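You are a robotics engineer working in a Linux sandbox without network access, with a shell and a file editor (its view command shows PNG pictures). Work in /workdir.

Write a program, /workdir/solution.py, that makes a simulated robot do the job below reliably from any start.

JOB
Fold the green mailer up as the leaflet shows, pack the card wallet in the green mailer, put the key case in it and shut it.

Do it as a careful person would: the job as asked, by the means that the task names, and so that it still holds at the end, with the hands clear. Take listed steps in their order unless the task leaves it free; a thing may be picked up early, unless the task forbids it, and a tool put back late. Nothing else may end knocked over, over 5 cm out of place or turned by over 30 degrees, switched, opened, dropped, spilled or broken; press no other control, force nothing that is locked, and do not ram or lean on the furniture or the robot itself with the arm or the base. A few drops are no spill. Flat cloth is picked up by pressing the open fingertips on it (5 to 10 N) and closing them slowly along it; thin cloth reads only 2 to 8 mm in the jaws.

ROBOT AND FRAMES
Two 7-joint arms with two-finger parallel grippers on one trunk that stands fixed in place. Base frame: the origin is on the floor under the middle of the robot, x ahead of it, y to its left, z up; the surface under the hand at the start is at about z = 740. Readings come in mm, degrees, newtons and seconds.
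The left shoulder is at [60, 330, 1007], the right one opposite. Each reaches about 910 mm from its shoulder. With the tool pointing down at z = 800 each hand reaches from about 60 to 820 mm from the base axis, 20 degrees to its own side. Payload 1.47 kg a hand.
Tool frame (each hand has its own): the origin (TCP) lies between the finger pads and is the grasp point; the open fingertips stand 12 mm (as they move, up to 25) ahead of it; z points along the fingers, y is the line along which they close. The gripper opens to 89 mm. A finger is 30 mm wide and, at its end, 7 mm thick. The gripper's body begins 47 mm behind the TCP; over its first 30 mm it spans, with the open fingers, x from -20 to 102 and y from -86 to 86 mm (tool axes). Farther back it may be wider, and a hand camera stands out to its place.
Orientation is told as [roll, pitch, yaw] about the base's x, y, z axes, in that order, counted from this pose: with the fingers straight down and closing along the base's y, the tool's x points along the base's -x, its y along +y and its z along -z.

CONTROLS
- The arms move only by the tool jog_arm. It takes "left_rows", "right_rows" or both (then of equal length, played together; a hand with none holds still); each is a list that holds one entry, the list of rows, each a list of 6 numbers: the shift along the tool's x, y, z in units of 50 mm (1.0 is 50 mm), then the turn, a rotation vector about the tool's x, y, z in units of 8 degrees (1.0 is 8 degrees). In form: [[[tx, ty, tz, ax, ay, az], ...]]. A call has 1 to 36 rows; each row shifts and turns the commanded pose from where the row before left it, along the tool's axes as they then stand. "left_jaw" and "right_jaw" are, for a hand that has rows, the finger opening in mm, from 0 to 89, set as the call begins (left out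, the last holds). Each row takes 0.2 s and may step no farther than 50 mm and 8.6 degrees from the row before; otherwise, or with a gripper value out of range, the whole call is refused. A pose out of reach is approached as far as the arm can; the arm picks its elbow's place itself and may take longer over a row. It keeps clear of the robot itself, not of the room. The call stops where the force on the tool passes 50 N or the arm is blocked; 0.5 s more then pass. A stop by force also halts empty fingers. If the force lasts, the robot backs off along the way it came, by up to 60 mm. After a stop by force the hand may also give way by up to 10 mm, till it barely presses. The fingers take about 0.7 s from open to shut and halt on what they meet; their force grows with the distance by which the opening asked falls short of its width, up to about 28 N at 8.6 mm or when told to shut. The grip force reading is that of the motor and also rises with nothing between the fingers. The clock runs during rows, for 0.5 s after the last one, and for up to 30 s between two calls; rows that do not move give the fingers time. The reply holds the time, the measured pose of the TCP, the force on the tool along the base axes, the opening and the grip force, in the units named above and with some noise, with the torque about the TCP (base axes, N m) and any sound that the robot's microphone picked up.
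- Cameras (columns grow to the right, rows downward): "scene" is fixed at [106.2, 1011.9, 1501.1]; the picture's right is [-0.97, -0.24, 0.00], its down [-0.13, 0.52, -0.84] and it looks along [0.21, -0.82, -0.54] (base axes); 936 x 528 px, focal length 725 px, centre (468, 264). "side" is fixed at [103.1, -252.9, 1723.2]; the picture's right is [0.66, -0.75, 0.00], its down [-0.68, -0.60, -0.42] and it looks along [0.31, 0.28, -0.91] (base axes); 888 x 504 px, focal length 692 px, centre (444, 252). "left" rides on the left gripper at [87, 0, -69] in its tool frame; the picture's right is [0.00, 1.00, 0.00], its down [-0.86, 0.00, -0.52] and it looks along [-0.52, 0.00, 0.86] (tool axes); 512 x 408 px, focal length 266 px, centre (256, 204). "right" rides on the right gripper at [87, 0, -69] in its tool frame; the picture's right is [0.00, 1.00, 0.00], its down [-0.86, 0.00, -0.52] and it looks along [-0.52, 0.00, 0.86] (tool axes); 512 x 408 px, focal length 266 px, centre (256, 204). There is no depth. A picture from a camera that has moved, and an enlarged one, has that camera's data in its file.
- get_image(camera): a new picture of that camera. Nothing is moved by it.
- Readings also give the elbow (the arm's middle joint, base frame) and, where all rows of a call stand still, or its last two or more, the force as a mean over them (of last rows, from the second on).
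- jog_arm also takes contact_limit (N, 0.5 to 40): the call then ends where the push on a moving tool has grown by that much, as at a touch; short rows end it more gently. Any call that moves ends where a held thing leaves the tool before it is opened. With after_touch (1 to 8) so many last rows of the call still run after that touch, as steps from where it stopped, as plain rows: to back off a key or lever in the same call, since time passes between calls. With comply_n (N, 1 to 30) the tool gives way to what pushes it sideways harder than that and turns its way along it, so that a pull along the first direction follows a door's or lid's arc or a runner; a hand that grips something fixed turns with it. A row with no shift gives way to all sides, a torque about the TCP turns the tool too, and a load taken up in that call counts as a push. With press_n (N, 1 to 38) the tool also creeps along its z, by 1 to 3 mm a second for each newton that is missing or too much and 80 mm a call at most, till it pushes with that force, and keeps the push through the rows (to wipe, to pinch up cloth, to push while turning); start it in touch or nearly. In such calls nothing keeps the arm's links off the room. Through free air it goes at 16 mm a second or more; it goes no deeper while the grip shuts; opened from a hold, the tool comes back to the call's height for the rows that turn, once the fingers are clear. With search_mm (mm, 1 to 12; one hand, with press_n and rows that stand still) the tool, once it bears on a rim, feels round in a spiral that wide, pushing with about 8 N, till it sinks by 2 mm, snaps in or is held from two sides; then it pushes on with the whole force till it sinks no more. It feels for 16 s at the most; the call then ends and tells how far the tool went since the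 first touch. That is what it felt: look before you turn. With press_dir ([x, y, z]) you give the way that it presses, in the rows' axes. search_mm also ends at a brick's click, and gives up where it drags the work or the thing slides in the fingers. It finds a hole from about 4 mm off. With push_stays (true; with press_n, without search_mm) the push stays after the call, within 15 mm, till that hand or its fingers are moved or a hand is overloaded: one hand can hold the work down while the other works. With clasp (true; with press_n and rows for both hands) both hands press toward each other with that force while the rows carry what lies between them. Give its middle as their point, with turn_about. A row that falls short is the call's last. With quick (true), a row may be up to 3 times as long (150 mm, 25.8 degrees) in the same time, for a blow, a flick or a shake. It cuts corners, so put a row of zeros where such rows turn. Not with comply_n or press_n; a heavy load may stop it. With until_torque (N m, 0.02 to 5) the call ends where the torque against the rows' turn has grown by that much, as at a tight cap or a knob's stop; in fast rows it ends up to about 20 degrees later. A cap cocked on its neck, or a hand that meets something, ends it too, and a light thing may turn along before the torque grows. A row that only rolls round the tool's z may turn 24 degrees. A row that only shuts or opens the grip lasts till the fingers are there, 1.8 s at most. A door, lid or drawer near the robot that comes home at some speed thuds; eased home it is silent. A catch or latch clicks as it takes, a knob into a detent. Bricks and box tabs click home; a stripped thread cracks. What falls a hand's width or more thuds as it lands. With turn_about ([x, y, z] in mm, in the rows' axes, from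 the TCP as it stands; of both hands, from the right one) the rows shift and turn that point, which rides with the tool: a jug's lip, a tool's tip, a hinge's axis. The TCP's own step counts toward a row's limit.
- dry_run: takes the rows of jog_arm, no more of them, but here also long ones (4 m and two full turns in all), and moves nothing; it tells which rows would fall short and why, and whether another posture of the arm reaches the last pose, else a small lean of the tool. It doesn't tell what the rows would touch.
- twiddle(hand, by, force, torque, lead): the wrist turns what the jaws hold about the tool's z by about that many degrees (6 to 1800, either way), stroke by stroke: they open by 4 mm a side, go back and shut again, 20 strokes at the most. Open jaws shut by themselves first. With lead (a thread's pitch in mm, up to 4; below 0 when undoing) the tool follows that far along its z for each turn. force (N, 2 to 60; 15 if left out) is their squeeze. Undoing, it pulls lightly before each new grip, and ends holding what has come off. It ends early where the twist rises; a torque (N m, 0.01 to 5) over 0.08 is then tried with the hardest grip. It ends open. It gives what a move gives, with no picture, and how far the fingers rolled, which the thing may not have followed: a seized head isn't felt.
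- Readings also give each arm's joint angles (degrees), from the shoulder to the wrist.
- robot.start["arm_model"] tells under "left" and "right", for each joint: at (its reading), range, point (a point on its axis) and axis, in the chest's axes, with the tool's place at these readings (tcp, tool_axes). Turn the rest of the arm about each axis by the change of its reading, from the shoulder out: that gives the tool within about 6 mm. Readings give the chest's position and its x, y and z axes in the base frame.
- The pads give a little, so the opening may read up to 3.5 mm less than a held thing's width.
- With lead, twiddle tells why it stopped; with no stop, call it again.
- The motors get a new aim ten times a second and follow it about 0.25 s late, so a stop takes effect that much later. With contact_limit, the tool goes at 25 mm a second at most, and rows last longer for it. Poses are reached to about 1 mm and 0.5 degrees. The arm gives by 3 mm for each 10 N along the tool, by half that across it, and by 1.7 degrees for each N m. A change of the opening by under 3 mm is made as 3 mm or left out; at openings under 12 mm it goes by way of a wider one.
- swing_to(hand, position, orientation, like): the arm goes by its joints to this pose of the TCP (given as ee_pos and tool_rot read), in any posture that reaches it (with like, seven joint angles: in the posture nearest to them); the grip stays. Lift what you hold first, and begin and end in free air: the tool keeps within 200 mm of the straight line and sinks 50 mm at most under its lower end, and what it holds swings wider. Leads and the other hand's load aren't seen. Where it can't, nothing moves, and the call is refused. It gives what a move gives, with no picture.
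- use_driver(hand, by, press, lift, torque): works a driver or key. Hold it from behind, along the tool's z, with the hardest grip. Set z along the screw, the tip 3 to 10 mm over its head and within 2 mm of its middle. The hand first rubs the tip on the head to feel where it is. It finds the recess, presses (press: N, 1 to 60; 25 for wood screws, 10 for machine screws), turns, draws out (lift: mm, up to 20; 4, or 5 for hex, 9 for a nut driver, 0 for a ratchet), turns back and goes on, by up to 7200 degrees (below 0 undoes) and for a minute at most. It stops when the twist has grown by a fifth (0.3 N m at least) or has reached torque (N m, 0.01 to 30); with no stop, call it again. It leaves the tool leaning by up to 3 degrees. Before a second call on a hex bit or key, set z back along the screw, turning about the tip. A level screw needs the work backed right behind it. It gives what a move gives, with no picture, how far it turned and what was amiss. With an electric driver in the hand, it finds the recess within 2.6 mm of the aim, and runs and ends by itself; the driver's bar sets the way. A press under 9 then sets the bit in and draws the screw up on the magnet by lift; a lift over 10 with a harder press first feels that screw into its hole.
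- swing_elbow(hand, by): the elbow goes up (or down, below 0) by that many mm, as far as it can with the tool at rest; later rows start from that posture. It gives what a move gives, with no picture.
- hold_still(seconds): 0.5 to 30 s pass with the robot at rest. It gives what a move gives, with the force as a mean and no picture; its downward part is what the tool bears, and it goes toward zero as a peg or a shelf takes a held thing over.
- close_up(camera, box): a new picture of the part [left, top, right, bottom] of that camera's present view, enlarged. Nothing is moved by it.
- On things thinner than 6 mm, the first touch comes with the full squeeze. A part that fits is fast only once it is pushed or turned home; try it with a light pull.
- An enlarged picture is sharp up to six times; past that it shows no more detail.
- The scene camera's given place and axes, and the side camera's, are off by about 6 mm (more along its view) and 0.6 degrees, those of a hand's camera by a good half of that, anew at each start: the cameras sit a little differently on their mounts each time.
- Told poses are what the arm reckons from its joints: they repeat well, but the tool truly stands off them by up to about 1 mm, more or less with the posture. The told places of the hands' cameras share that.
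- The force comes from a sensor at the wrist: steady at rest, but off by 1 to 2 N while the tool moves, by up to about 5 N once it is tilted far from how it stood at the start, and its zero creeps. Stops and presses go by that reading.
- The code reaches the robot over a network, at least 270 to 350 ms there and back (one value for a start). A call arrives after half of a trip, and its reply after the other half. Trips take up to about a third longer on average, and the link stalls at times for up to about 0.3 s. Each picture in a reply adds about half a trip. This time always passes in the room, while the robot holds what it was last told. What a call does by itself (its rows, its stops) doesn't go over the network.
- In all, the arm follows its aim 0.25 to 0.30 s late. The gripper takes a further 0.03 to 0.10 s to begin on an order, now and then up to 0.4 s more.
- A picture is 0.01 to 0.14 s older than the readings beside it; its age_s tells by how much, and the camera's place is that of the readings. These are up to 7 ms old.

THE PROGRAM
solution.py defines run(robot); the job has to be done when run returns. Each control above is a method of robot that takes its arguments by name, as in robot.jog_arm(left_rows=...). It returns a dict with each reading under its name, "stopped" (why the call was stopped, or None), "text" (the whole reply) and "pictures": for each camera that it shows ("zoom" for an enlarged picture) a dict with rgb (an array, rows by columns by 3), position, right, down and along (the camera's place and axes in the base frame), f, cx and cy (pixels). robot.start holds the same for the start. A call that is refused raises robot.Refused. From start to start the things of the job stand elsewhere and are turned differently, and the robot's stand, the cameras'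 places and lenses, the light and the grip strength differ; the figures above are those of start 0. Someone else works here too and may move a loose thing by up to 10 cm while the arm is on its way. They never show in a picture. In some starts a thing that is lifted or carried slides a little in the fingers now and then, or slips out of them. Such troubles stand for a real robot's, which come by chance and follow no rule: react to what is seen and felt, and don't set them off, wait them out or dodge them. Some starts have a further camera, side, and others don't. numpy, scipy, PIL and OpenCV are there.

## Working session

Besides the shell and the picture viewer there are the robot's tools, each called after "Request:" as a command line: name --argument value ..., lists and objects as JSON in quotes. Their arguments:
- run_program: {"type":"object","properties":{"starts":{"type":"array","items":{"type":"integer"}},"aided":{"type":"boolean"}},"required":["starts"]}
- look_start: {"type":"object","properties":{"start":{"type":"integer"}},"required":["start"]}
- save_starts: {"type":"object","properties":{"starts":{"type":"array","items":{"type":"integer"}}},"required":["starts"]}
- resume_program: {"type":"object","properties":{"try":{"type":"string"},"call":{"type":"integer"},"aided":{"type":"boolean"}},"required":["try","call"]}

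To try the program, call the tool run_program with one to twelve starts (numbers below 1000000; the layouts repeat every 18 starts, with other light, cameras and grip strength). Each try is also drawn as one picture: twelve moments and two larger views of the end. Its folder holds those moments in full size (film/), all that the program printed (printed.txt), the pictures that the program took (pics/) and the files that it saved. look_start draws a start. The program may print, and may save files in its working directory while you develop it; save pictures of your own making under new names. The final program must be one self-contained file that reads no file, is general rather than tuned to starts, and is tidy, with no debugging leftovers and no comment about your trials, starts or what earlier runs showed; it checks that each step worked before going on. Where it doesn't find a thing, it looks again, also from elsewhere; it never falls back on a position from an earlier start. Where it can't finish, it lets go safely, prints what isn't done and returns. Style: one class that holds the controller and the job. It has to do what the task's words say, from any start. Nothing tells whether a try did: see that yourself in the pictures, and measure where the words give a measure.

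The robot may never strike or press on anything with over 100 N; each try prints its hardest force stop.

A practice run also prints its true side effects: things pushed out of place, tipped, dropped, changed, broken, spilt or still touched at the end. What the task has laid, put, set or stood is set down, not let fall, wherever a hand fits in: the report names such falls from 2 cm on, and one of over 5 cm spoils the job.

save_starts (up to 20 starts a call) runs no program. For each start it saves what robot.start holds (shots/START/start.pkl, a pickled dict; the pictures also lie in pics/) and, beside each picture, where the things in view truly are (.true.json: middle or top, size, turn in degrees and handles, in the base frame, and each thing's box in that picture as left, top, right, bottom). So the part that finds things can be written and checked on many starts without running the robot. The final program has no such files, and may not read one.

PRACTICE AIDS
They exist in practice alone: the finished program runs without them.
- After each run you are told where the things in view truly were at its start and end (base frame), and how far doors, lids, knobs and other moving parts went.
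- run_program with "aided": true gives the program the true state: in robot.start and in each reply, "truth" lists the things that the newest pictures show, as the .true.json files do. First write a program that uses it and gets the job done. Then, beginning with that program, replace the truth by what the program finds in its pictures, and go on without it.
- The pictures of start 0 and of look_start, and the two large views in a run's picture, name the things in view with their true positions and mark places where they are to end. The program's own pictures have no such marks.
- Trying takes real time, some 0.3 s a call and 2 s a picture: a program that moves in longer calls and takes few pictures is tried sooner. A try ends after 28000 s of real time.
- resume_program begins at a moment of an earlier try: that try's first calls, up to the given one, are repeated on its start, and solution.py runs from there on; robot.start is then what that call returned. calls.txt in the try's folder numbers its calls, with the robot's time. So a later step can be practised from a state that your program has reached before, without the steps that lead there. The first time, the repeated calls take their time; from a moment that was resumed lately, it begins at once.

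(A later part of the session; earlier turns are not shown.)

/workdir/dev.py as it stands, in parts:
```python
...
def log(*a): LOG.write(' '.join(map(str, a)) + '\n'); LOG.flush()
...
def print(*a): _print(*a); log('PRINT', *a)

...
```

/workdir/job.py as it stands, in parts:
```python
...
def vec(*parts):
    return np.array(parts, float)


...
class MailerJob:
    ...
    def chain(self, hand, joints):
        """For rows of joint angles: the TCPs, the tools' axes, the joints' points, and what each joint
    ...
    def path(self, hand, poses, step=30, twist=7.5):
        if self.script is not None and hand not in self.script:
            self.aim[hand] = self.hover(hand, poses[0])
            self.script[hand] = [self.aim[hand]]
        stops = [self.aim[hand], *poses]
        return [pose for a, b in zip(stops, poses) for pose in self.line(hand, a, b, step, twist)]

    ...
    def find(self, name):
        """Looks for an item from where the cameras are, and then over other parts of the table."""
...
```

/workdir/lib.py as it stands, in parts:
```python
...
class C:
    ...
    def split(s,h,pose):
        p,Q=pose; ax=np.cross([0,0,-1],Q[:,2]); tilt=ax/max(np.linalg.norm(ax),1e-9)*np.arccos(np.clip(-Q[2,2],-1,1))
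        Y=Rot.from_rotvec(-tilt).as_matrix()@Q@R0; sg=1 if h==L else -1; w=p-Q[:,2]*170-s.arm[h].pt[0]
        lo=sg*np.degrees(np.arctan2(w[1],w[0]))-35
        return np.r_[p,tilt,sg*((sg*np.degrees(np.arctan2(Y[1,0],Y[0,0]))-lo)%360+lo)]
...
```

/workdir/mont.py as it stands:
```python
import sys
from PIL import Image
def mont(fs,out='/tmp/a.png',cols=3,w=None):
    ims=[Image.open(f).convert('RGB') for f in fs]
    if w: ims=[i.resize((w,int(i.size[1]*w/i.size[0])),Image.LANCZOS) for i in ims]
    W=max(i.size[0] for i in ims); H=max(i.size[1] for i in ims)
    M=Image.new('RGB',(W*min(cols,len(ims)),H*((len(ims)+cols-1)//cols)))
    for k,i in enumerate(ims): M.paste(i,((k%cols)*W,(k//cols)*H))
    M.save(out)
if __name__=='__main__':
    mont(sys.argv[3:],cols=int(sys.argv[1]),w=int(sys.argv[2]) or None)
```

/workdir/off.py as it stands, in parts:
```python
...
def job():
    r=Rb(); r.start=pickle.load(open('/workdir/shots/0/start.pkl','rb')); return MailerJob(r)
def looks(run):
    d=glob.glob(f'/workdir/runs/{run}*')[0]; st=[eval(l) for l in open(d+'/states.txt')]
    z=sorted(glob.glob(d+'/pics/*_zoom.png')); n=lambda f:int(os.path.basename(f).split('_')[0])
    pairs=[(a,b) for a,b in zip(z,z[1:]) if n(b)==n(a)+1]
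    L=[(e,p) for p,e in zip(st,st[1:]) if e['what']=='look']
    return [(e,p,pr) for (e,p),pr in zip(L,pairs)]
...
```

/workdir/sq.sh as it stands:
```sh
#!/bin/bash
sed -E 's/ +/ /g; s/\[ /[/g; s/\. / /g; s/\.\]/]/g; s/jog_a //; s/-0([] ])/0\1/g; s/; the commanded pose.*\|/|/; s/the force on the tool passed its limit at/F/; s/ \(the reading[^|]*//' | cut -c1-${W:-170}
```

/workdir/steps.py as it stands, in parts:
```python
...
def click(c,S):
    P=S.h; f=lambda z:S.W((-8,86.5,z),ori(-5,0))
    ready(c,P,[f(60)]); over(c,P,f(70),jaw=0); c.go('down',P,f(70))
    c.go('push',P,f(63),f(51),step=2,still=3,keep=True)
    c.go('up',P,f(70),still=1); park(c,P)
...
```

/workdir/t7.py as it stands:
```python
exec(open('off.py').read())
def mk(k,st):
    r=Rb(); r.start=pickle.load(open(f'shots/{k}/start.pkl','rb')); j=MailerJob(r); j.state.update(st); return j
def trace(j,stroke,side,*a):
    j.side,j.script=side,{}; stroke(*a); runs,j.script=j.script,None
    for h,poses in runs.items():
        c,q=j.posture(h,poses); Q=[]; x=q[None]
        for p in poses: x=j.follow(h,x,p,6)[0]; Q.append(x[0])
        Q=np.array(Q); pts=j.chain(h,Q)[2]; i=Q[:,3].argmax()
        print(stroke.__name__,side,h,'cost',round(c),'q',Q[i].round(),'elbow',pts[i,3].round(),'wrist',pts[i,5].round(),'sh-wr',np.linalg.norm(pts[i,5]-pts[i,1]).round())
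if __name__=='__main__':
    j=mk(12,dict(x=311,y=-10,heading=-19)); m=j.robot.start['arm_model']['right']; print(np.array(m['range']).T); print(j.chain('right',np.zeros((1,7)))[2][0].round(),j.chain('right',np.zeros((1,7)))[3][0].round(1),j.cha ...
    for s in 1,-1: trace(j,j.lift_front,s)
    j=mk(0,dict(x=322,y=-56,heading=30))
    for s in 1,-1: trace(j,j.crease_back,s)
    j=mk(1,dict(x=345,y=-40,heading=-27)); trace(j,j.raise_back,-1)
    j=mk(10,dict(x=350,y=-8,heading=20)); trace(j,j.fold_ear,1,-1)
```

```bash
cd /workdir && cat > t14.py <<'E'
exec(open('t7.py').read().split("def trace")[0])
np.set_printoptions(precision=0)
j=mk(0,{})
rows=[]
for d in sorted(glob.glob('runs/057*')):
    bad={int(l.split()[0]) for l in open(d+'/log.txt') if "meet the robot" in l and l[0].isdigit()}
    for l in open(d+'/joints.txt'):
        n,h,q,p=eval(l); tcp,fr,pts,lv=j.chain(h,np.array([q])); pts=pts[0]
        rows.append((np.linalg.norm(pts[5]-pts[1]),d[-2:],n,h,vec(*q),n in bad,tcp[0]-(0,0,740),np.linalg.svd(lv[0],compute_uv=False)[-1],np.linalg.norm((pts[6]-pts[1])[:2])))
rows.sort(key=lambda r:r[0])
for r in rows[:32]: print(round(r[0]),*r[1:7],round(r[7],2),round(r[8]))
print([ (r[1],r[2],round(r[7],2)) for r in sorted(rows,key=lambda r:r[7])[:12]])
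E
python3 t14.py | sed -E 's/ +/ /g; s/\[ /[/g; s/\. / /g; s/\.\]/]/g'; python3 mont.py 2 500 runs/057_start19/pics/{395_scene,405_left}.png
```

```text
202 20 304 left [-108 83 104 168 -75 86 -53] True [292 296 66] 0.4 235
202 20 334 left [-108 86 104 168 -75 88 -54] True [291 298 66] 0.4 234
202 20 319 left [-104 115 95 168 -90 116 -51] True [291 297 47] 0.32 234
202 20 303 left [-108 83 105 168 -74 87 -53] False [291 296 68] 0.41 234
203 20 333 left [-108 86 104 168 -75 89 -54] False [291 298 68] 0.4 234
204 20 318 left [-108 85 105 168 -74 88 -53] False [292 297 68] 0.41 235
207 20 301 left [-109 85 113 167 -66 90 -54] False [288 298 99] 0.42 230
207 20 331 left [-109 85 113 167 -66 90 -53] False [288 299 98] 0.42 230
209 20 316 left [-108 86 113 166 -67 92 -54] False [288 298 98] 0.42 231
218 30 404 right [-112 67 134 165 -100 40 -7] False [424 -180 300] 0.33 264
219 19 146 left [-89 71 109 165 -71 55 -100] False [317 133 129] 0.47 275
219 20 455 right [-104 70 133 165 -102 46 -6] False [420 -162 300] 0.36 267
220 20 370 right [-94 84 93 164 -85 85 -125] False [306 -257 30] 0.42 256
220 20 371 right [-94 84 93 164 -85 85 -125] False [306 -257 30] 0.42 256
221 30 179 right [85 -67 -70 164 -68 51 -106] False [336 -156 129] 0.46 279
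222 33 408 right [-122 67 126 164 -95 24 -27] False [436 -214 300] 0.22 264
224 33 179 right [-104 68 109 164 -62 53 -122] False [350 -199 130] 0.49 278
224 25 504 right [-112 65 132 164 -101 33 -10] False [423 -164 300] 0.28 268
226 20 369 right [-94 86 103 163 -76 89 -125] False [306 -257 71] 0.44 257
226 36 404 right [-117 62 134 163 -100 31 -9] False [432 -183 300] 0.27 269
228 30 321 right [-94 75 93 163 -82 76 -121] False [315 -261 30] 0.45 264
228 30 320 right [-94 75 94 163 -82 76 -121] False [315 -261 31] 0.45 264
230 20 181 right [-87 72 108 162 -74 57 -98] False [332 -136 129] 0.48 286
231 24 95 left [-91 52 102 162 -35 22 -132] False [352 98 146] 0.43 316
231 30 319 right [-96 76 104 162 -73 81 -123] False [315 -261 70] 0.46 265
232 24 485 right [-104 64 133 162 -103 40 -4] False [423 -141 299] 0.33 280
233 24 52 right [57 -6 11 162 3 24 -119] False [179 -45 37] 0.29 309
233 20 367 right [-94 86 110 162 -69 92 -126] False [306 -262 100] 0.46 256
234 36 178 right [-94 72 107 162 -69 56 -110] False [349 -166 130] 0.49 288
234 24 35 right [56 -3 11 162 2 21 -120] False [186 -46 24] 0.25 310
234 33 324 right [73 -73 -87 162 -81 75 -61] False [331 -328 30] 0.46 271
235 24 113 right [87 -78 -82 162 -69 63 151] False [319 -178 90] 0.5 281
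[('19', 349, np.float64(0.03)), ('19', 320, np.float64(0.03)), ('19', 304, np.float64(0.03)), ('19', 333, np.float64(0.04)), ('19', 319, np.float64(0.04)), ('19', 348, np.float64(0.05)), ('19', 332, np.float64(0.05)), ('19', 303, np.float64(0.06)), ('25', 208, np.float64(0.18)), ('25', 78, np.float64(0.18)), ('25', 225, np.float64(0.18)), ('25', 77, np.float64(0.18))]
```

View /tmp/a.png

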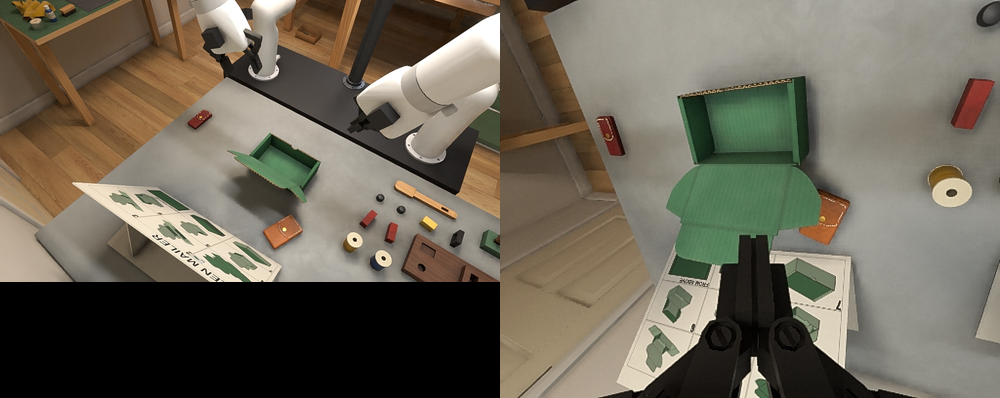

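```bash
cd /workdir && grep -E "^\((29[6-9]|30[0-3]|34[0-9]|35[0-1])," runs/057_start20/joints.txt | cut -d']' -f1; grep -E "^(34[0-9]|35[01]) |posture" runs/057_start20/log.txt | tail -14 | ./sq.sh; echo; grep -E "^(==|##)" runs/057_start25/log.txt | sed -n 19,36p | ./sq.sh;  grep -E "^(==|##)" runs/057_start24/log.txt | sed -n 1,6p | ./sq.sh; sed -n 14,27p runs/057_start24/log.txt | ./sq.sh
```

```text
(300, 'left', [-97.7, 75.5, 144.4, 140.4, -36.4, 108.0, -54.1
(301, 'left', [-108.7, 85.2, 113.1, 166.8, -66.5, 90.5, -53.7
(303, 'left', [-108.2, 83.3, 104.8, 167.8, -74.1, 86.7, -53.0
(345, 'left', [-88.4, 42.5, 132.8, 127.2, 150.1, -85.3, -57.4
(346, 'left', [-80.7, 33.5, 107.5, 149.9, 137.0, -50.6, -52.4
(348, 'left', [-73.9, 30.5, 99.5, 151.8, 134.1, -44.1, -50.0
(349, 'left', [-61.4, 27.7, 85.3, 153.6, 128.0, -36.1, -44.3
(350, 'left', [-61.5, 27.7, 85.5, 153.6, 128.1, -36.2, -44.3
(351, 'left', [-30.1, 41.0, 68.1, 110.0, 135.9, -61.1, -34.8
 posture left 19 [74.8 -70.6 -34.3 141.2 -33.1 103.2 120.3]
345 swing t909 l[-158 297.3 283.9]F[0 0 0]w78 |
346 t911 l[-158.9 298.3 82.8]F[0 -1 -1]w78 |
347 get_i t0 |
348 t913 l[-160.5 295.4 52 ]F[0 -1 0]w78 |
349 t915 l[-160.6 295.6 12.2]F[0 -1 0]w78 |
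350 t917 l[-160.3 295.7 6.7]F[0 -1 1]w53 |
351 t921 l[-1 214.8 88 ]F[0 -1 0]w53 |
 posture right 13 [-81.8 77.3 140.5 136.7 -41.7 110.9 -123.6]
 posture right 5 [-86.9 73.4 140.7 137.4 -39.4 107 -127.6]
 posture right 11 [-95 67.6 141.9 138.3 -35.6 101.5 46.2]
 posture right 5 [-86.4 73.8 140.6 137.3 -39.7 107.4 52.8]
 posture right 10 [87 -9.2 -61.4 109.4 -8.4 75.2 119.8]
 posture left 10 [82.1 -6.5 -57.1 108.6 -5.6 74.9 114.8]

== look @168: [432.8 -4 21.3] err[-2.2 0 0.3] F88 B83 L-26 lfe-12 lbe-15 rfe-14 rbe-16/-14 share0.84
## slide ({1: 'left', -1: 'right'}, [(np.float64(452.834721057839), np.float64(-4.014342397992281), np.float64(1.3320853842284244))], (90, -90))
== look @183: [451.9 -4 2.2] err[-1.1 0 0.2] F88 B81 L-28 lfe-12 lbe-15 rfe-14 rbe-16/-14 share0.75
## fold_ear ([1], [-1])
== look @200: [450.7 -5 2.2] err[-1.3 0 0.2] F80 B80 L-28 lfe10/92 lbe-15 rfe-14 rbe-16/-13 share0.79
## fold_ear ([1], [-1])
== look @217: [449.2 -6 2.1] err[-1.8 0 0.1] F78 B80 L-28 lfe23/92 lbe-15 rfe-14 rbe-16/-13 share0.77
## fold_ear ([1], [-1])
== look @234: [447.4 -7.4 2 ] err[-1.6 -0.4 0 ] F78 B80 L-28 lfe26/93 lbe-15 rfe-14 rbe-16/-13 share0.77
## fold_ear ([1], [-1])
== look @251: [446.1 -8.7 2.1] err[-1.9 0.3 0.1] F77 B80 L-28 lfe93 lbe-15 rfe-14 rbe-16/-13 share0.81
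## fold_ear ([1], [1])
== look @268: [444.5 -9.9 2 ] err[-1.5 0.1 0 ] F77 B75 L-29 lfe93 lbe86 rfe-14 rbe-16/-13 share0.83
## fold_ear ([-1], [-1])
== look @285: [443.6 -8.6 2 ] err[-1.4 0.4 0 ] F79 B75 L-29 lfe93 lbe86 rfe91 rbe-16/-13 share0.81
## fold_ear ([-1], [1])
== look @302: [441.9 -7.3 2 ] err[-2.1 -0.3 0 ] F79 B75 L-33 lfe93 lbe86 rfe91 rbe88 share0.83
## roll_side ([-1],)
== survey @10: [317 -8.6 3.8] err[-1 -1.6 -0.2] share0.80
## lift_front ({1: 'left', -1: 'right'}, (-30, 25))
== look @27: [312.3 -6.3 4.1] err[-0.7 -1.3 0.1] F5/3 B3/0 L-4/0 share0.70
## lift_front ({1: 'left', -1: 'right'}, (-30, 25))
== look @44: [308.5 -4 4.4] err[-0.5 -1 0.4] F26 B3/0 L-4/0 share0.71
## crease_front ({1: 'left', -1: 'right'}, (-30, 25))
11 swing t27 r[-140.8 -151.4 287.9]F[0 0 0]w89 |
12 swing t31 l[45.5 154.3 289.6]F[1 0 0]w89 |
13 t33 r[-133 -30.8 55.3]F[0 0 0]w0 |
14 t36 l[27.6 -30.6 178.6]F[1 0 0]w0 |
15 t38 l[27.7 -29.4 19 ]F[1 0 0]w0 |
16 t39 l[27.9 -29.9 10.5]F[0 0 2]w0 |
17 t42 l[27.8 -29.5 8.7]F[5 1 31]w0 |
18 t44 r[-127.4 -29.6 0.4]F[-1 0 3]w0 |
19 t47 r[-126.1 -29.7 0.2]F[-12 1 6]w0 |
20 t55 r[-44 -30.8 40.4]F[0 0 0]w0 | F3
21 t57 r[-134.3 -30 59.9]F[0 0 0]w0 |
22 t60 l[37 150.6 267.1]F[1 0 1]w0 r[-142.2 -150.4 274.9]F[0 0 0]w0 | box[-4 4]0
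23 swing t65 l[15.8 141.2 313.1]F[0 0 0]w0 | box[-4 4]0
24 swing t66 r[-3 -140.5 313.5]F[0 0 0]w0 | box[-4 4]0
```

```bash
cd /workdir
cat > rolls.py <<'E'
import sys,re,glob
for d in sorted(glob.glob('runs/'+sys.argv[1]+'*')):
    A={}; on=False; out=''
    for l in open(d+'/log.txt'):
        if l.startswith('##'):
            if out: print(out)
            on='roll_side' in l or 'click_side' in l; k=0
            if on: side='l' if '[1]' in l else 'r'
            out=(f"{d[-2:]} {l.split()[1][:4]} {side} F{A.get('F')}B{A.get('B')}:" if on else '')
        if '|' in l and l[0].isdigit():
            for n,v in re.findall(r' ([A-Za-z]{1,3})(-?\d+)(?= |$)',l.split('|')[-1].rstrip()): A[n]=int(v)
            if on and 'jog_a' in l:
                k+=1; F=re.findall(r'F\[([^\]]*)\]',l); Fz=[round(float(f.split()[2])) for f in F]
                c='*'*l.count('click')
                first=A.get(('r' if side=='l' else 'l')+'o',0)<45; m=k+(0 if first else 3 if k>2 else 0)
                if 'roll' in out[:9]:
                    if m in(6,8,11): out+=f" {m}:F{A.get('F')}B{A.get('B')}"+(f"f{Fz[0]}" if m==11 else '')
                    if m in(14,15,20): out+=f" {m}:{A.get(side+'t',0)}/{A.get(side+'i',0)}f{Fz[0]}"
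                    out+=c
                elif k==3: out+=f" {A.get(side+'t',0)}/{A.get(side+'i',0)}f{Fz[0]}{c}"
                else: out+=c
E
python3 rolls.py 057; python3 rolls.py 053; grep -h "heard" runs/057_start24/log.txt | ./sq.sh
```

```text
19 roll r F80B78: 6:F88B86 8:F88B86 11:F88B86f3 14:99/30f1 15:99/42f1 20:70/110f4
19 clic r F88B86: 93/87f19**
19 roll l F88B86: 6:F88B86 8:F88B86 11:F88B86f0 14:99/29f2 15:99/40f1 20:71/108f4
19 clic l F88B86: 88/92f20**
20 roll l F81B76: 6:F90B85 8:F90B85 11:F90B85f-1 14:97/33f2 15:97/41f1 20:70/110f3
20 clic l F90B85: 94/86f17**
20 roll r F90B87: 6:F90B87 8:F90B87 11:F90B87f1 14:99/28f2 15:99/39f1 20:70/108f4
20 clic r F90B87: 90/90f21**
24 roll r F80B76: 6:F88B83 8:F76B78 11:F87B92f12 14:69/25f12 15:69/27f11 20:84/26f10
24 roll r F87B83: 6:F88B83 8:F88B83 11:F88B83f10 14:95/34f1 15:95/44f2 20:71/110f5
24 clic r F88B83: 71/110f24
24 clic r F88B84: 71/110f29
24 clic r F88B84: 71/110f27
24 clic r F88B84: 71/110f33
24 roll l F88B84: 6:F88B84 8:F88B84 11:F88B84f0 14:91/41f3 15:91/51f2 20:70/110f2
24 clic l F88B84: 90/90f21**
25 roll r F80B76: 6:F88B83 8:F88B83 11:F88B83f3 14:92/39f1 15:92/49f1 20:72/110f3
25 clic r F88B83: 90/91f19**
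25 roll l F88B87: 6:F88B87 8:F88B87 11:F88B87f-2 14:99/29f2 15:99/40f0 20:72/108f3
25 clic l F88B87: 90/91f20**
30 roll l F80B77: 6:F88B84 8:F88B84 11:F88B84f-1 14:92/39f2 15:92/48f1 20:70/110f4
30 clic l F88B84: 94/86f21**
30 roll r F88B87: 6:F88B87 8:F88B87 11:F88B87f3 14:99/27f2 15:99/39f1 20:72/108f4
30 clic r F88B87: 89/91f19**
33 roll r F79B76: 6:F88B84 8:F88B84 11:F88B84f3 14:94/38f2 15:94/46f1 20:79/100f0**
33 clic r F88B88: 88/91f22
33 roll l F88B88: 6:F88B88 8:F88B88 11:F88B88f-1 14:99/30f2 15:99/41f1 20:71/109f3
33 clic l F88B88: 90/91f16**
36 roll r F79B78: 6:F88B86 8:F88B86 11:F88B86f0 14:98/32f2 15:98/42f1 20:72/108f3
36 clic r F88B86: 93/87f20**
36 roll l F88B88: 6:F88B88 8:F88B88 11:F88B88f0 14:99/30f2 15:99/42f1 20:72/108f3
36 clic l F88B88: 92/89f19**
14 roll l F79B77: 6:F88B84 8:F88B84 11:F88B84f0 14:94/39f4 15:94/52f2 20:70/110f1
14 clic l F88B84: 91/90f22**
14 roll r F88B87: 6:F88B87 8:F88B87 11:F88B87f0 14:5/4f0 15:99/27f2 20:70/105f3
14 clic r F88B87: 94/86f19**
t4 roll l F80B77: 6:F88B86 8:F88B86 11:F88B86f0 14:98/32f3 15:98/42f2 20:80/100f1**
t4 roll r F88B86: 6:F88B86 8:F88B86 11:F88B86f1 14:5/4f1 15:99/31f2 20:70/108f2
t4 clic r F88B86: 92/88f19**
PRINT the right wall stands, but not both of its tabs were heard to click
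364 t992 l[-7 85.5 61.3]F[-7 3 21]w0 TXT heard: click, click | li90 lt90 B87 box[-3 1]0
```

```bash
cd /workdir
cat > t15.py <<'E'
exec(open('off.py').read())
L=looks('057_start25'); j=job()
for e,p,pr in L: print(e['call'],[os.path.basename(f) for f in pr],end='; ')
E
python3 t15.py; ls runs/057_start25/pics | grep zoom.png | tr '\n' ' '
```

```text
27 ['038_zoom.png', '039_zoom.png']; 46 ['065_zoom.png', '066_zoom.png']; 70 ['093_zoom.png', '094_zoom.png']; 89 ['116_zoom.png', '117_zoom.png']; 108 ['138_zoom.png', '139_zoom.png']; 125 ['158_zoom.png', '159_zoom.png']; 146 ['182_zoom.png', '183_zoom.png']; 168 ['206_zoom.png', '207_zoom.png']; 183 ['223_zoom.png', '224_zoom.png']; 200 ['242_zoom.png', '243_zoom.png']; 217 ['261_zoom.png', '262_zoom.png']; 234 ['280_zoom.png', '281_zoom.png']; 251 ['298_zoom.png', '299_zoom.png']; 268 ['316_zoom.png', '317_zoom.png']; 285 ['335_zoom.png', '336_zoom.png']; 302 ['353_zoom.png', '354_zoom.png']; 333 ['386_zoom.png', '387_zoom.png']; 344 ['397_zoom.png', '398_zoom.png']; 375 ['429_zoom.png', '430_zoom.png']; 386 ['441_zoom.png', '442_zoom.png']; 409 ['464_zoom.png', '465_zoom.png']; 433 ['489_zoom.png', '490_zoom.png']; 450 ['507_zoom.png', '508_zoom.png']; 469 ['527_zoom.png', '528_zoom.png']; 488 ['547_zoom.png', '548_zoom.png']; 509 ['569_zoom.png', '570_zoom.png']; 535 ['596_zoom.png', '597_zoom.png']; 038_zoom.png 039_zoom.png 065_zoom.png 066_zoom.png 083_zoom.png 093_zoom.png 094_zoom.png 116_zoom.png 117_zoom.png 138_zoom.png 139_zoom.png 158_zoom.png 159_zoom.png 182_zoom.png 183_zoom.png 197_zoom.png 206_zoom.png 207_zoom.png 223_zoom.png 224_zoom.png 242_zoom.png 243_zoom.png 261_zoom.png 262_zoom.png 280_zoom.png 281_zoom.png 298_zoom.png 299_zoom.png 316_zoom.png 317_zoom.png 335_zoom.png 336_zoom.png 353_zoom.png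 354_zoom.png 386_zoom.png 387_zoom.png 397_zoom.png 398_zoom.png 429_zoom.png 430_zoom.png 441_zoom.png 442_zoom.png 455_zoom.png 464_zoom.png 465_zoom.png 480_zoom.png 489_zoom.png 490_zoom.png 507_zoom.png 508_zoom.png 527_zoom.png 528_zoom.png 547_zoom.png 548_zoom.png 569_zoom.png 570_zoom.png 596_zoom.png 597_zoom.png 
```

```bash
cd /workdir && ls && wc -l job.py && cat job.py | sed -n 1,420p
```

```text
chk.py
dev.py
e1.py
ed.py
fitc.py
geo.py
job.py
job_050.py
job_053.py
job_057.py
job_v0.py
kin.py
layouts.json
lg.sh
lib.py
lib_046.py
mk.py
mock.py
model.py
mont.py
off.py
ov.py
pics
rect.py
rolls.py
runs
shots
solution.py
sq.sh
start0
steps.py
steps_046.py
t1.py
t10.py
t11.py
t12.py
t13.py
t14.py
t15.py
t2.py
t3.py
t4.py
t5.py
t6.py
t7.py
t8.py
t9.py
x1.py
x2.py
x3.py
1234 job.py
"""Folds the green mailer, packs the card wallet and the key case in it and shuts it.

Creased card springs back, so every panel is bent well past its place and held there while the
other hand holds the mailer.  After each stroke both hand cameras look, and a hinged model of the
mailer is fitted to the pictures: that tells where it lies and whether the stroke worked.

Mailer axes (mm): origin on the table under the middle of the base, u toward the lid, v to the
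left, z up.  Strokes are written for the left side and mirrored for the right one.
"""
import itertools
import re

import cv2
import numpy as np
from scipy.spatial.transform import Rotation

TABLE = 740.0
HIGH = 300.0                        # height over the table at which the hands swing
PLATE = 185.0                       # the fingertips keep this far ahead to clear the robot's base plate
SKIN = 1.5                          # half the thickness of the card
HANDS = {1: "left", -1: "right"}
DOWN = np.diag([-1.0, 1.0, -1.0])   # the tool's axes at zero roll, pitch and yaw
UP = np.array([0.0, 0.0, 1.0])
# width, length and thickness; hue and its spread
ITEMS = {"card wallet": ((58, 96, 16), (23, 10)), "key case": ((42, 88, 16), (0, 13))}


def vec(*parts):
    return np.array(parts, float)


def unit(a):
    return a / np.linalg.norm(a)


def cos(degrees):
    return np.cos(np.radians(degrees))


def sin(degrees):
    return np.sin(np.radians(degrees))


def turn(axis, degrees):
    return Rotation.from_euler(axis, degrees, degrees=True).as_matrix()


def spin(vector):
    return Rotation.from_rotvec(vector).as_matrix()


def arc(a, b):
    """Rotation vector of the shortest turn from direction a to direction b."""
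    axis = np.cross(a, b)
    size = np.linalg.norm(axis)
    return axis / max(size, 1e-9) * np.arctan2(size, a @ b)


def tool(lean_u=0, lean_v=0, heading=180):
    """Axes of a tool that points down, its top leaning toward u and v, its camera toward heading."""
    along = -vec(np.tan(np.radians(lean_u)), np.tan(np.radians(lean_v)), 1)
    return spin(arc(-UP, along)) @ turn("z", heading - 180) @ DOWN


def ahead(jaw):
    """How far the fingertips stand ahead of the TCP at this opening."""
    return np.interp(jaw, [0, 20, 40, 60, 75, 89], [24.3, 24.9, 24.1, 21.0, 16.9, 12.0])


def droop(axes, jaw=0):
    """How far the lowest corner of the fingertips lies under their middle."""
    return 15 * abs(axes[2, 0]) + (jaw / 2 + 5.3) * abs(axes[2, 1])


def corner(axes, normal):
    """Where the shut fingertips first meet a face with this normal, from their middle."""
    return -axes[:, :2] @ (vec(15, 5.3) * np.tanh(normal @ axes[:, :2] / 0.15))


def above(pose, height):
    return pose[0] + height * UP, pose[1]


def blank():
    """The panels: parent, a point of the crease, its direction, and the outline on the flat blank."""
    def whole(half):
        return half + [(u, -v) for u, v in half[::-1]]

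    panels = {
        "base": (None, None, None, whole([(54, 90.7), (-54, 90.7)])),
        "front": ("base", (-54, 0), (0, 1), whole(
            [(-54, 87.2), (-111, 87.2), (-111, 11.5), (-106, 10.3), (-101.5, 6), (-100, 0.1)])),
        "back": ("base", (54, 0), (0, -1), whole([(112.1, 87.2), (54, 87.2)])),
        "lid": ("back", (112.1, 0), (0, -1), whole([(216.8, 79.2), (112.1, 79.2)])),
        "tuck": ("lid", (216.8, 0), (0, -1), whole(
            [(270, 55), (268.5, 63), (264, 70), (257, 74.5), (249, 76), (216.8, 76)])),
    }
    ear = [(57, 87.2), (57, 135), (60, 139), (94, 139), (108, 113), (109.5, 87.2)]
    wing = [(115, 79.2), (116.5, 88), (122, 99), (131, 109), (145, 120), (163, 130), (194, 129.5), (211, 79.2)]
    for side in HANDS:
        for name, parent, outline in (
                ("front ear", "front", [(-u, v) for u, v in ear]),
                ("back ear", "back", ear),
                ("wing", "lid", wing),
                ("outer", "base", [(-55.5, 90.7), (-55.5, 148.8), (55.5, 148.8), (55.5, 90.7)]),
                ("top", ("outer", side), [(-50.5, 148.8), (-50.5, 155.5), (50.5, 155.5), (50.5, 148.8)]),
                ("inner", ("top", side), [(-50.5, 155.5), (-47.5, 213), (47.5, 213), (50.5, 155.5)])):
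            panels[name, side] = (parent, (0, side * outline[0][1]), (side, 0), [(u, side * v) for u, v in outline])
    return panels


PANELS = blank()
# what the pictures are asked: where the mailer lies, its creases' angles, the hand cameras' errors
PLACE = ["x", "y", "heading"]
CREASES = list(PANELS)[1:]
MOUNTS = list(itertools.product(HANDS.values(), range(6)))


class MailerJob:
    """The controller and the job.  A stroke that goes wrong raises RuntimeError."""

    def __init__(self, robot):
        self.robot = robot
        self.now = robot.start
        self.aim = {hand: self.pose(hand) for hand in HANDS.values()}
        self.side = 1
        self.state = dict.fromkeys([*PLACE, *CREASES, *MOUNTS], 0.0)
        self.script = None          # while a stroke is rehearsed: each hand's poses
        self.carrying = False
        self.looking = False
        self.clicks = 0             # heard since a side wall was begun
        self.presses = 0            # on that wall
        self.tries = 0              # how often the present stroke has been tried before
        self.expected = {}          # the angles at which it should leave the creases
        self.random = np.random.default_rng(0)
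        self.chart, self.marks = self.draw_blank()

    # ------------------------------------------------------------------ frames

    @property
    def own(self):
        return HANDS[self.side]

    @property
    def other(self):
        return HANDS[-self.side]

    @property
    def axes(self):
        """The mailer's axes in the base frame, mirrored for work on the right side."""
        return turn("z", self.state["heading"]) * vec(1, self.side, 1)

    @property
    def origin(self):
        return vec(self.state["x"], self.state["y"], TABLE)

    @property
    def lid(self):
        """The lid's angle to the table: 90 upright, 180 shut."""
        return self.state["back"] + self.state["lid"]

    def at(self, point, axes, jaw=0, part=(0, 0)):
        """The TCP pose that puts the fingertips (or a part of them, in tool x and y) on a mailer point."""
        tcp = vec(*point) - axes @ vec(*part, ahead(jaw))
        return self.origin + self.axes @ tcp, self.axes @ axes * vec(1, self.side, 1)

    def pose(self, hand):
        return vec(*self.now[hand + "_ee_pos"]), turn("xyz", self.now[hand + "_tool_rot"]) @ DOWN

    def tip(self, hand):
        """Where the fingertips are, in mailer axes."""
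        point, axes = self.pose(hand)
        return (point + axes[:, 2] * ahead(self.now[hand + "_width"]) - self.origin) @ self.axes

    # ------------------------------------------------------------------ arm model

    def chain(self, hand, joints):
        """For rows of joint angles: the TCPs, the tools' axes, the joints' points, and what each joint
        does to the tool (its shift in units of 200 mm, and its turn)."""
        model, chest = self.robot.start["arm_model"][hand], self.robot.start
        frame = np.tile(np.transpose(chest["chest axes"]), (len(joints), 1, 1))
        shift = np.tile(chest["chest position"], (len(joints), 1))
        points, axes = [], []
        for angle, point, axis in zip((joints - model["at"]).T, model["point"], model["axis"]):
            points.append(frame @ point + shift)
            axes.append(frame @ unit(vec(*axis)))
            frame = frame @ spin(np.outer(np.radians(angle), unit(vec(*axis))))
            shift = points[-1] - frame @ point
        tcp, points, axes = frame @ model["tcp"] + shift, np.stack(points, 1), np.stack(axes, 1)
        return (tcp, frame @ np.transpose(model["tool_axes"]), points,
                np.concatenate([np.cross(axes, tcp[:, None] - points) / 200, axes], 2))

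    def follow(self, hand, joints, pose, rounds, wrap=False):
        """Moves rows of joint angles toward a pose as the arm does: by the least change within their range."""
        low, high = np.transpose(self.robot.start["arm_model"][hand]["range"] + vec(3, -3))
        for _ in range(rounds):
            tcp, frame, _, lever = self.chain(hand, joints)
            twist = Rotation.from_matrix(pose[1] @ frame.transpose(0, 2, 1)).as_rotvec()
            miss = np.c_[(pose[0] - tcp) / 200, twist]
            for _ in range(1 if wrap else 2):
                square = lever.transpose(0, 2, 1) @ lever + 1e-3 * np.eye(6)
                step = np.degrees(lever @ np.linalg.solve(square, miss[..., None]))[..., 0]
                lever[((joints >= high) & (step > 0)) | ((joints <= low) & (step < 0))] = 0
            joints = joints + step * 25 / np.abs(step).max(1, keepdims=True).clip(25)
            if wrap:
                joints[:, ::2] = (joints[:, ::2] + 180) % 360 - 180
            joints = joints.clip(low, high)
        return joints, np.abs(miss).max(1)

    def strain(self, hand, joints):
        """For rows of joint angles, by how much the arm is too near a singular posture, a joint's
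        limit, its own column, the table or the other arm, and the base plate."""
        low, high = np.transpose(self.robot.start["arm_model"][hand]["range"])
        tcp, frame, points, lever = self.chain(hand, joints)
        shoulder, elbow, wrist, tip = points[:, 1], points[:, 3], points[:, 5], tcp + frame[:, :, 2] * ahead(0)
        return [(0.2 - np.linalg.svd(lever, compute_uv=False)[:, -1]) * 150,
                16 - np.minimum(joints - low, high - joints).min(1),
                (235 - np.linalg.norm(wrist - shoulder, axis=1)) / 3,
                np.maximum(1050 - elbow[:, 2], 260 - elbow[:, 1] * np.sign(shoulder[:, 1])) / 8,
                np.minimum(PLATE - tip[:, 0], TABLE + 15 - tip[:, 2]) * 3]

    def posture(self, hand, poses):
        """The cost and the joint angles of the best posture in which to begin a run of poses."""
        seeds = self.random.uniform(
            [-90, -60, -90, 60, -170, -60, -170], [90, 90, 90, 160, 170, 120, 170], (240, 7))
        joints, miss = self.follow(hand, seeds, poses[0], 22, True)
        first = joints = joints[miss < 0.004]
        if not len(first):
            return np.inf, self.now[hand + "_joint angles"]
        worst, last = 0, None
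        for pose in poses:
            if last and np.linalg.norm(pose[0] - last[0]) / 20 + np.linalg.norm(pose[1] - last[1]) / 0.2 < 1 \
                    and pose[0][2] > TABLE + 35:
                continue
            before, last = joints, pose
            joints, miss = self.follow(hand, joints, pose, 4)
            jump = np.abs(joints - before).max(1)
            worst = np.maximum(worst, [*self.strain(hand, joints), (miss - 0.006) * 1000, (jump - 40) * 0.3])
        cost = worst.sum(0) + 6 * (first[:, 5] < 0)
        contortion = np.abs(first[:, [2, 4]]).sum(1) + 4 * (-30 - first[:, 1]).clip(0)
        best = np.argmin(cost + 0.015 * contortion)
        return cost[best], first[best]

    def give(self, hand, force):
        """How far the arm's springs let the fingertips give to a force."""
        _, frame, _, lever = (a[0] for a in self.chain(hand, np.array([self.now[hand + "_joint angles"]])))
        lever = 200 * lever[:, :3] + np.cross(lever[:, 3:], frame[:, 2] * ahead(0))
        return (lever @ force / vec(115, 115, 77, 77, 77, 62, 62) / 1e4) @ lever + 0.12 * UP * force

    # ------------------------------------------------------------------ motion

    def line(self, hand, a, b, step, twist):
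        """Poses from a to b.  A wide turn takes the way round that the wrist allows."""
        vector = Rotation.from_matrix(a[1].T @ b[1]).as_rotvec()
        length, angle = np.linalg.norm(b[0] - a[0]), np.degrees(np.linalg.norm(vector))
        if angle <= 30:
            count = int(max(length / step, angle / twist) + 0.999) or 1
            return [(a[0] + (b[0] - a[0]) * k / count, a[1] @ spin(vector * k / count)) for k in range(1, count + 1)]
        outward = 1 if hand == "left" else -1
        ends = []
        for point, axes in a, b:
            tilt = arc(-UP, axes[:, 2])
            level = spin(-tilt) @ axes @ DOWN
            wrist = point - 170 * axes[:, 2] - vec(60, 330 * outward, 0)
            least = outward * np.degrees(np.arctan2(wrist[1], wrist[0])) - 35
            yaw = outward * np.degrees(np.arctan2(level[1, 0], level[0, 0]))
            ends.append(np.r_[point, np.degrees(tilt), outward * ((yaw - least) % 360 + least)])
        count = int(max(length / step, 1.05 * np.linalg.norm((ends[1] - ends[0])[3:]) / twist)) + 1
        return [(x[:3], spin(np.radians(x[3:6])) @ turn("z", x[6]) @ DOWN) for x in np.linspace(*ends, count + 1)[1:]]

    def path(self, hand, poses, step=30, twist=7.5):
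        if self.script is not None and hand not in self.script:
            self.aim[hand] = self.hover(hand, poses[0])
            self.script[hand] = [self.aim[hand]]
        stops = [self.aim[hand], *poses]
        return [pose for a, b in zip(stops, poses) for pose in self.line(hand, a, b, step, twist)]

    def settle(self, *hands):
        for hand in hands or HANDS.values():
            self.aim[hand] = self.pose(hand)

    def play(self, paths, jaw=None, still=0, **options):
        """Runs the hands through their poses, one a row, and then lets them stand for some rows."""
        if self.script is not None:
            for hand, poses in paths.items():
                self.script[hand] += poses
                self.aim[hand] = self.script[hand][-1]
            return
        while still or any(paths.values()):
            count = max(map(len, paths.values())) + still
            paths = {hand: (poses + ([self.aim[hand]] + poses)[-1:] * count)[:count] for hand, poses in paths.items()}
            orders, done, still = {}, min(count, 36), 0
            for hand, poses in paths.items():
                orders[hand + "_rows"] = [[
                    [*map(float, (b[0] - a[0]) @ a[1] / 50),
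                     *map(float, Rotation.from_matrix(a[1].T @ b[1]).as_rotvec(degrees=True) / 8)]
                    for a, b in zip([self.aim[hand]] + poses, poses[:done])]]
                if jaw is not None:
                    orders[hand + "_jaw"] = float(jaw)
            self.now = self.robot.jog_arm(**orders, **options)
            self.clicks += "".join(re.findall("heard:.*", self.now["text"])).count("click")
            self.aim.update({hand: poses[done - 1] for hand, poses in paths.items()})
            short = max(map(float, re.findall(r"short by ([\d.]+) mm", self.now["text"])), default=0)
            why = self.now["stopped"] or ("out of reach" if short > 6 else "")
            if why or options:
                self.settle(*paths)
            if "left the tool" in why and not self.carrying:      # card that only brushed the fingers
                row = int((re.findall(r"row (\d+)", why) or [1])[0]) - 1
                paths = {hand: self.path(hand, poses[row:], 50, 8.5) for hand, poses in paths.items()}
            elif why and "contact_limit" in options and "left the tool" not in why:
                return
            elif why:
                raise RuntimeError(why)
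            else:
                paths = {hand: poses[done:] for hand, poses in paths.items()}

    def move(self, hand, *poses, step=30, **options):
        self.play({hand: self.path(hand, poses, step)}, **options)

    def grip(self, hand, jaw, still=4):
        self.play({hand: []}, jaw, still)

    def pinch(self, hand, what, least, most, jaw=0):
        self.grip(hand, jaw, 5)
        if self.script is None and not least < self.now[hand + "_width"] < most:
            raise RuntimeError(f"{what} is not between the fingers")

    def wait(self, seconds):
        if self.script is None:
            self.now = self.robot.hold_still(seconds=seconds)

    def over(self, hand, pose, height=200, jaw=0):
        self.move(hand, above(pose, TABLE + height - pose[0][2]), step=40, jaw=jaw)

    def press(self, hand, poses, force, direction, still=0):
        """Runs through poses while pushing, and keeps the push."""
        way = [*map(float, direction @ self.aim[hand][1])]
        self.play({hand: poses}, still=still, press_n=float(force), press_dir=way, push_stays=True)

    def load(self, hand, force, slack):
        """Shifts the aim till the fingertips push with about this force (mailer axes)."""
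        for attempt in range(2):
            missing = self.axes @ force + self.now.get(hand + "_mean force", self.now[hand + "_wrist_force"])
            if attempt and np.linalg.norm(missing) < slack:
                return
            shift = self.give(hand, missing)
            point, axes = self.aim[hand]
            self.move(hand, (point + shift * min(1, 16 / np.linalg.norm(shift)), axes), step=8, still=3)

    def pin(self, hand, pose, force=30, brace=(0, 0)):
        """Presses the mailer down with fingertips that just reach it at this pose."""
        self.move(hand, above(pose, 8))
        if self.script is None and self.strain(hand, np.array([self.now[hand + "_joint angles"]]))[0] > 12:
            raise RuntimeError("the arm is too near a singular posture to press")
        self.move(hand, above(pose, -1), step=4)
        sag = self.give(hand, -UP)
        way = unit(sag / -sag[2] * vec(0.5, 0.5, 1) + 0.2 * self.axes @ vec(*brace, 0))
        point, axes = self.aim[hand]
        self.press(hand, [(point + way * force * 0.35 * k / 3, axes) for k in (1, 2, 3)], -force * way[2], way, 6)

    def hold(self, hand, pose, force=30, brace=(0, 0), jaw=0):
        self.over(hand, pose, jaw=jaw)
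        self.pin(hand, pose, force, brace)

    def on_card(self, u, v, axes, jaw=0):
        return self.at((u, v, 2 * SKIN + droop(axes, jaw)), axes, jaw)

    def hover(self, hand, pose):
        """A pose high over this one, on the hand's own side of the mailer and within easy reach."""
        outward = 1 if hand == "left" else -1
        y = self.state["y"] + outward * max(outward * (pose[0][1] - self.state["y"]), 160)
        point = vec(pose[0][0], y, TABLE + HIGH)
        reach = (point - 200 * pose[1][:, 2] - vec(60, 330 * outward, 0)) * vec(1, 1, 0)
        return point - unit(reach) * max(0, np.linalg.norm(reach) - 580), pose[1]

    def swing(self, hand, pose, joints=None):
        """Goes by the joints to a pose in free air; if there is no direct way, by the starting posture."""
        def go(point, axes, like):
            angles = Rotation.from_matrix(axes @ DOWN).as_euler("xyz", degrees=True)
            self.now = self.robot.swing_to(hand=hand, position=[*map(float, point)],
                                           orientation=[*map(float, angles)], like=[*map(float, like)])
            self.settle(hand)

        if joints is None:
            joints = self.posture(hand, [pose])[1]
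        try:
            go(*pose, joints)
        except self.robot.Refused:
            aside = vec(400, 330 if hand == "left" else -330, TABLE + HIGH + 40), DOWN
            go(*aside, self.posture(hand, [aside])[1])
            go(*pose, joints)

    def perform(self, stroke, sides, *options):
        """Rehearses a stroke in its variants, swings the hands to the postures that suit the best one,
        and does it.  A stroke returns the angles at which it should leave the creases."""
        choices, state = [], dict(self.state)
        for variant in itertools.product(sides, *options):
            self.side, self.script = variant[0], {}
            expected = stroke(*variant[1:]) or {}
            for hand in self.script:
                self.move(hand, self.lifted(self.aim[hand]))
            runs, self.script, self.state = self.script, None, dict(state)
            starts = [(hand, poses[0], *self.posture(hand, poses)) for hand, poses in runs.items()]
            choices.append((sum(start[2] for start in starts) + len(choices), variant, starts, expected))
            if min(choice[0] for choice in choices) < len(choices) + 2:
                break
        _, variant, starts, self.expected = min(choices, key=lambda choice: choice[0])
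        self.side, self.looking = variant[0], False
        self.settle()
        for hand, pose, _, joints in starts:
            self.swing(hand, pose, joints)
        stroke(*variant[1:])

    @staticmethod
    def lifted(pose):
        return vec(*pose[0][:2], max(pose[0][2], TABLE + 220)), pose[1]

    def withdraw(self, back=0):
        """Lets go, draws the fingers back by so many mm, and takes the hands up and apart."""
        self.carrying = False
```

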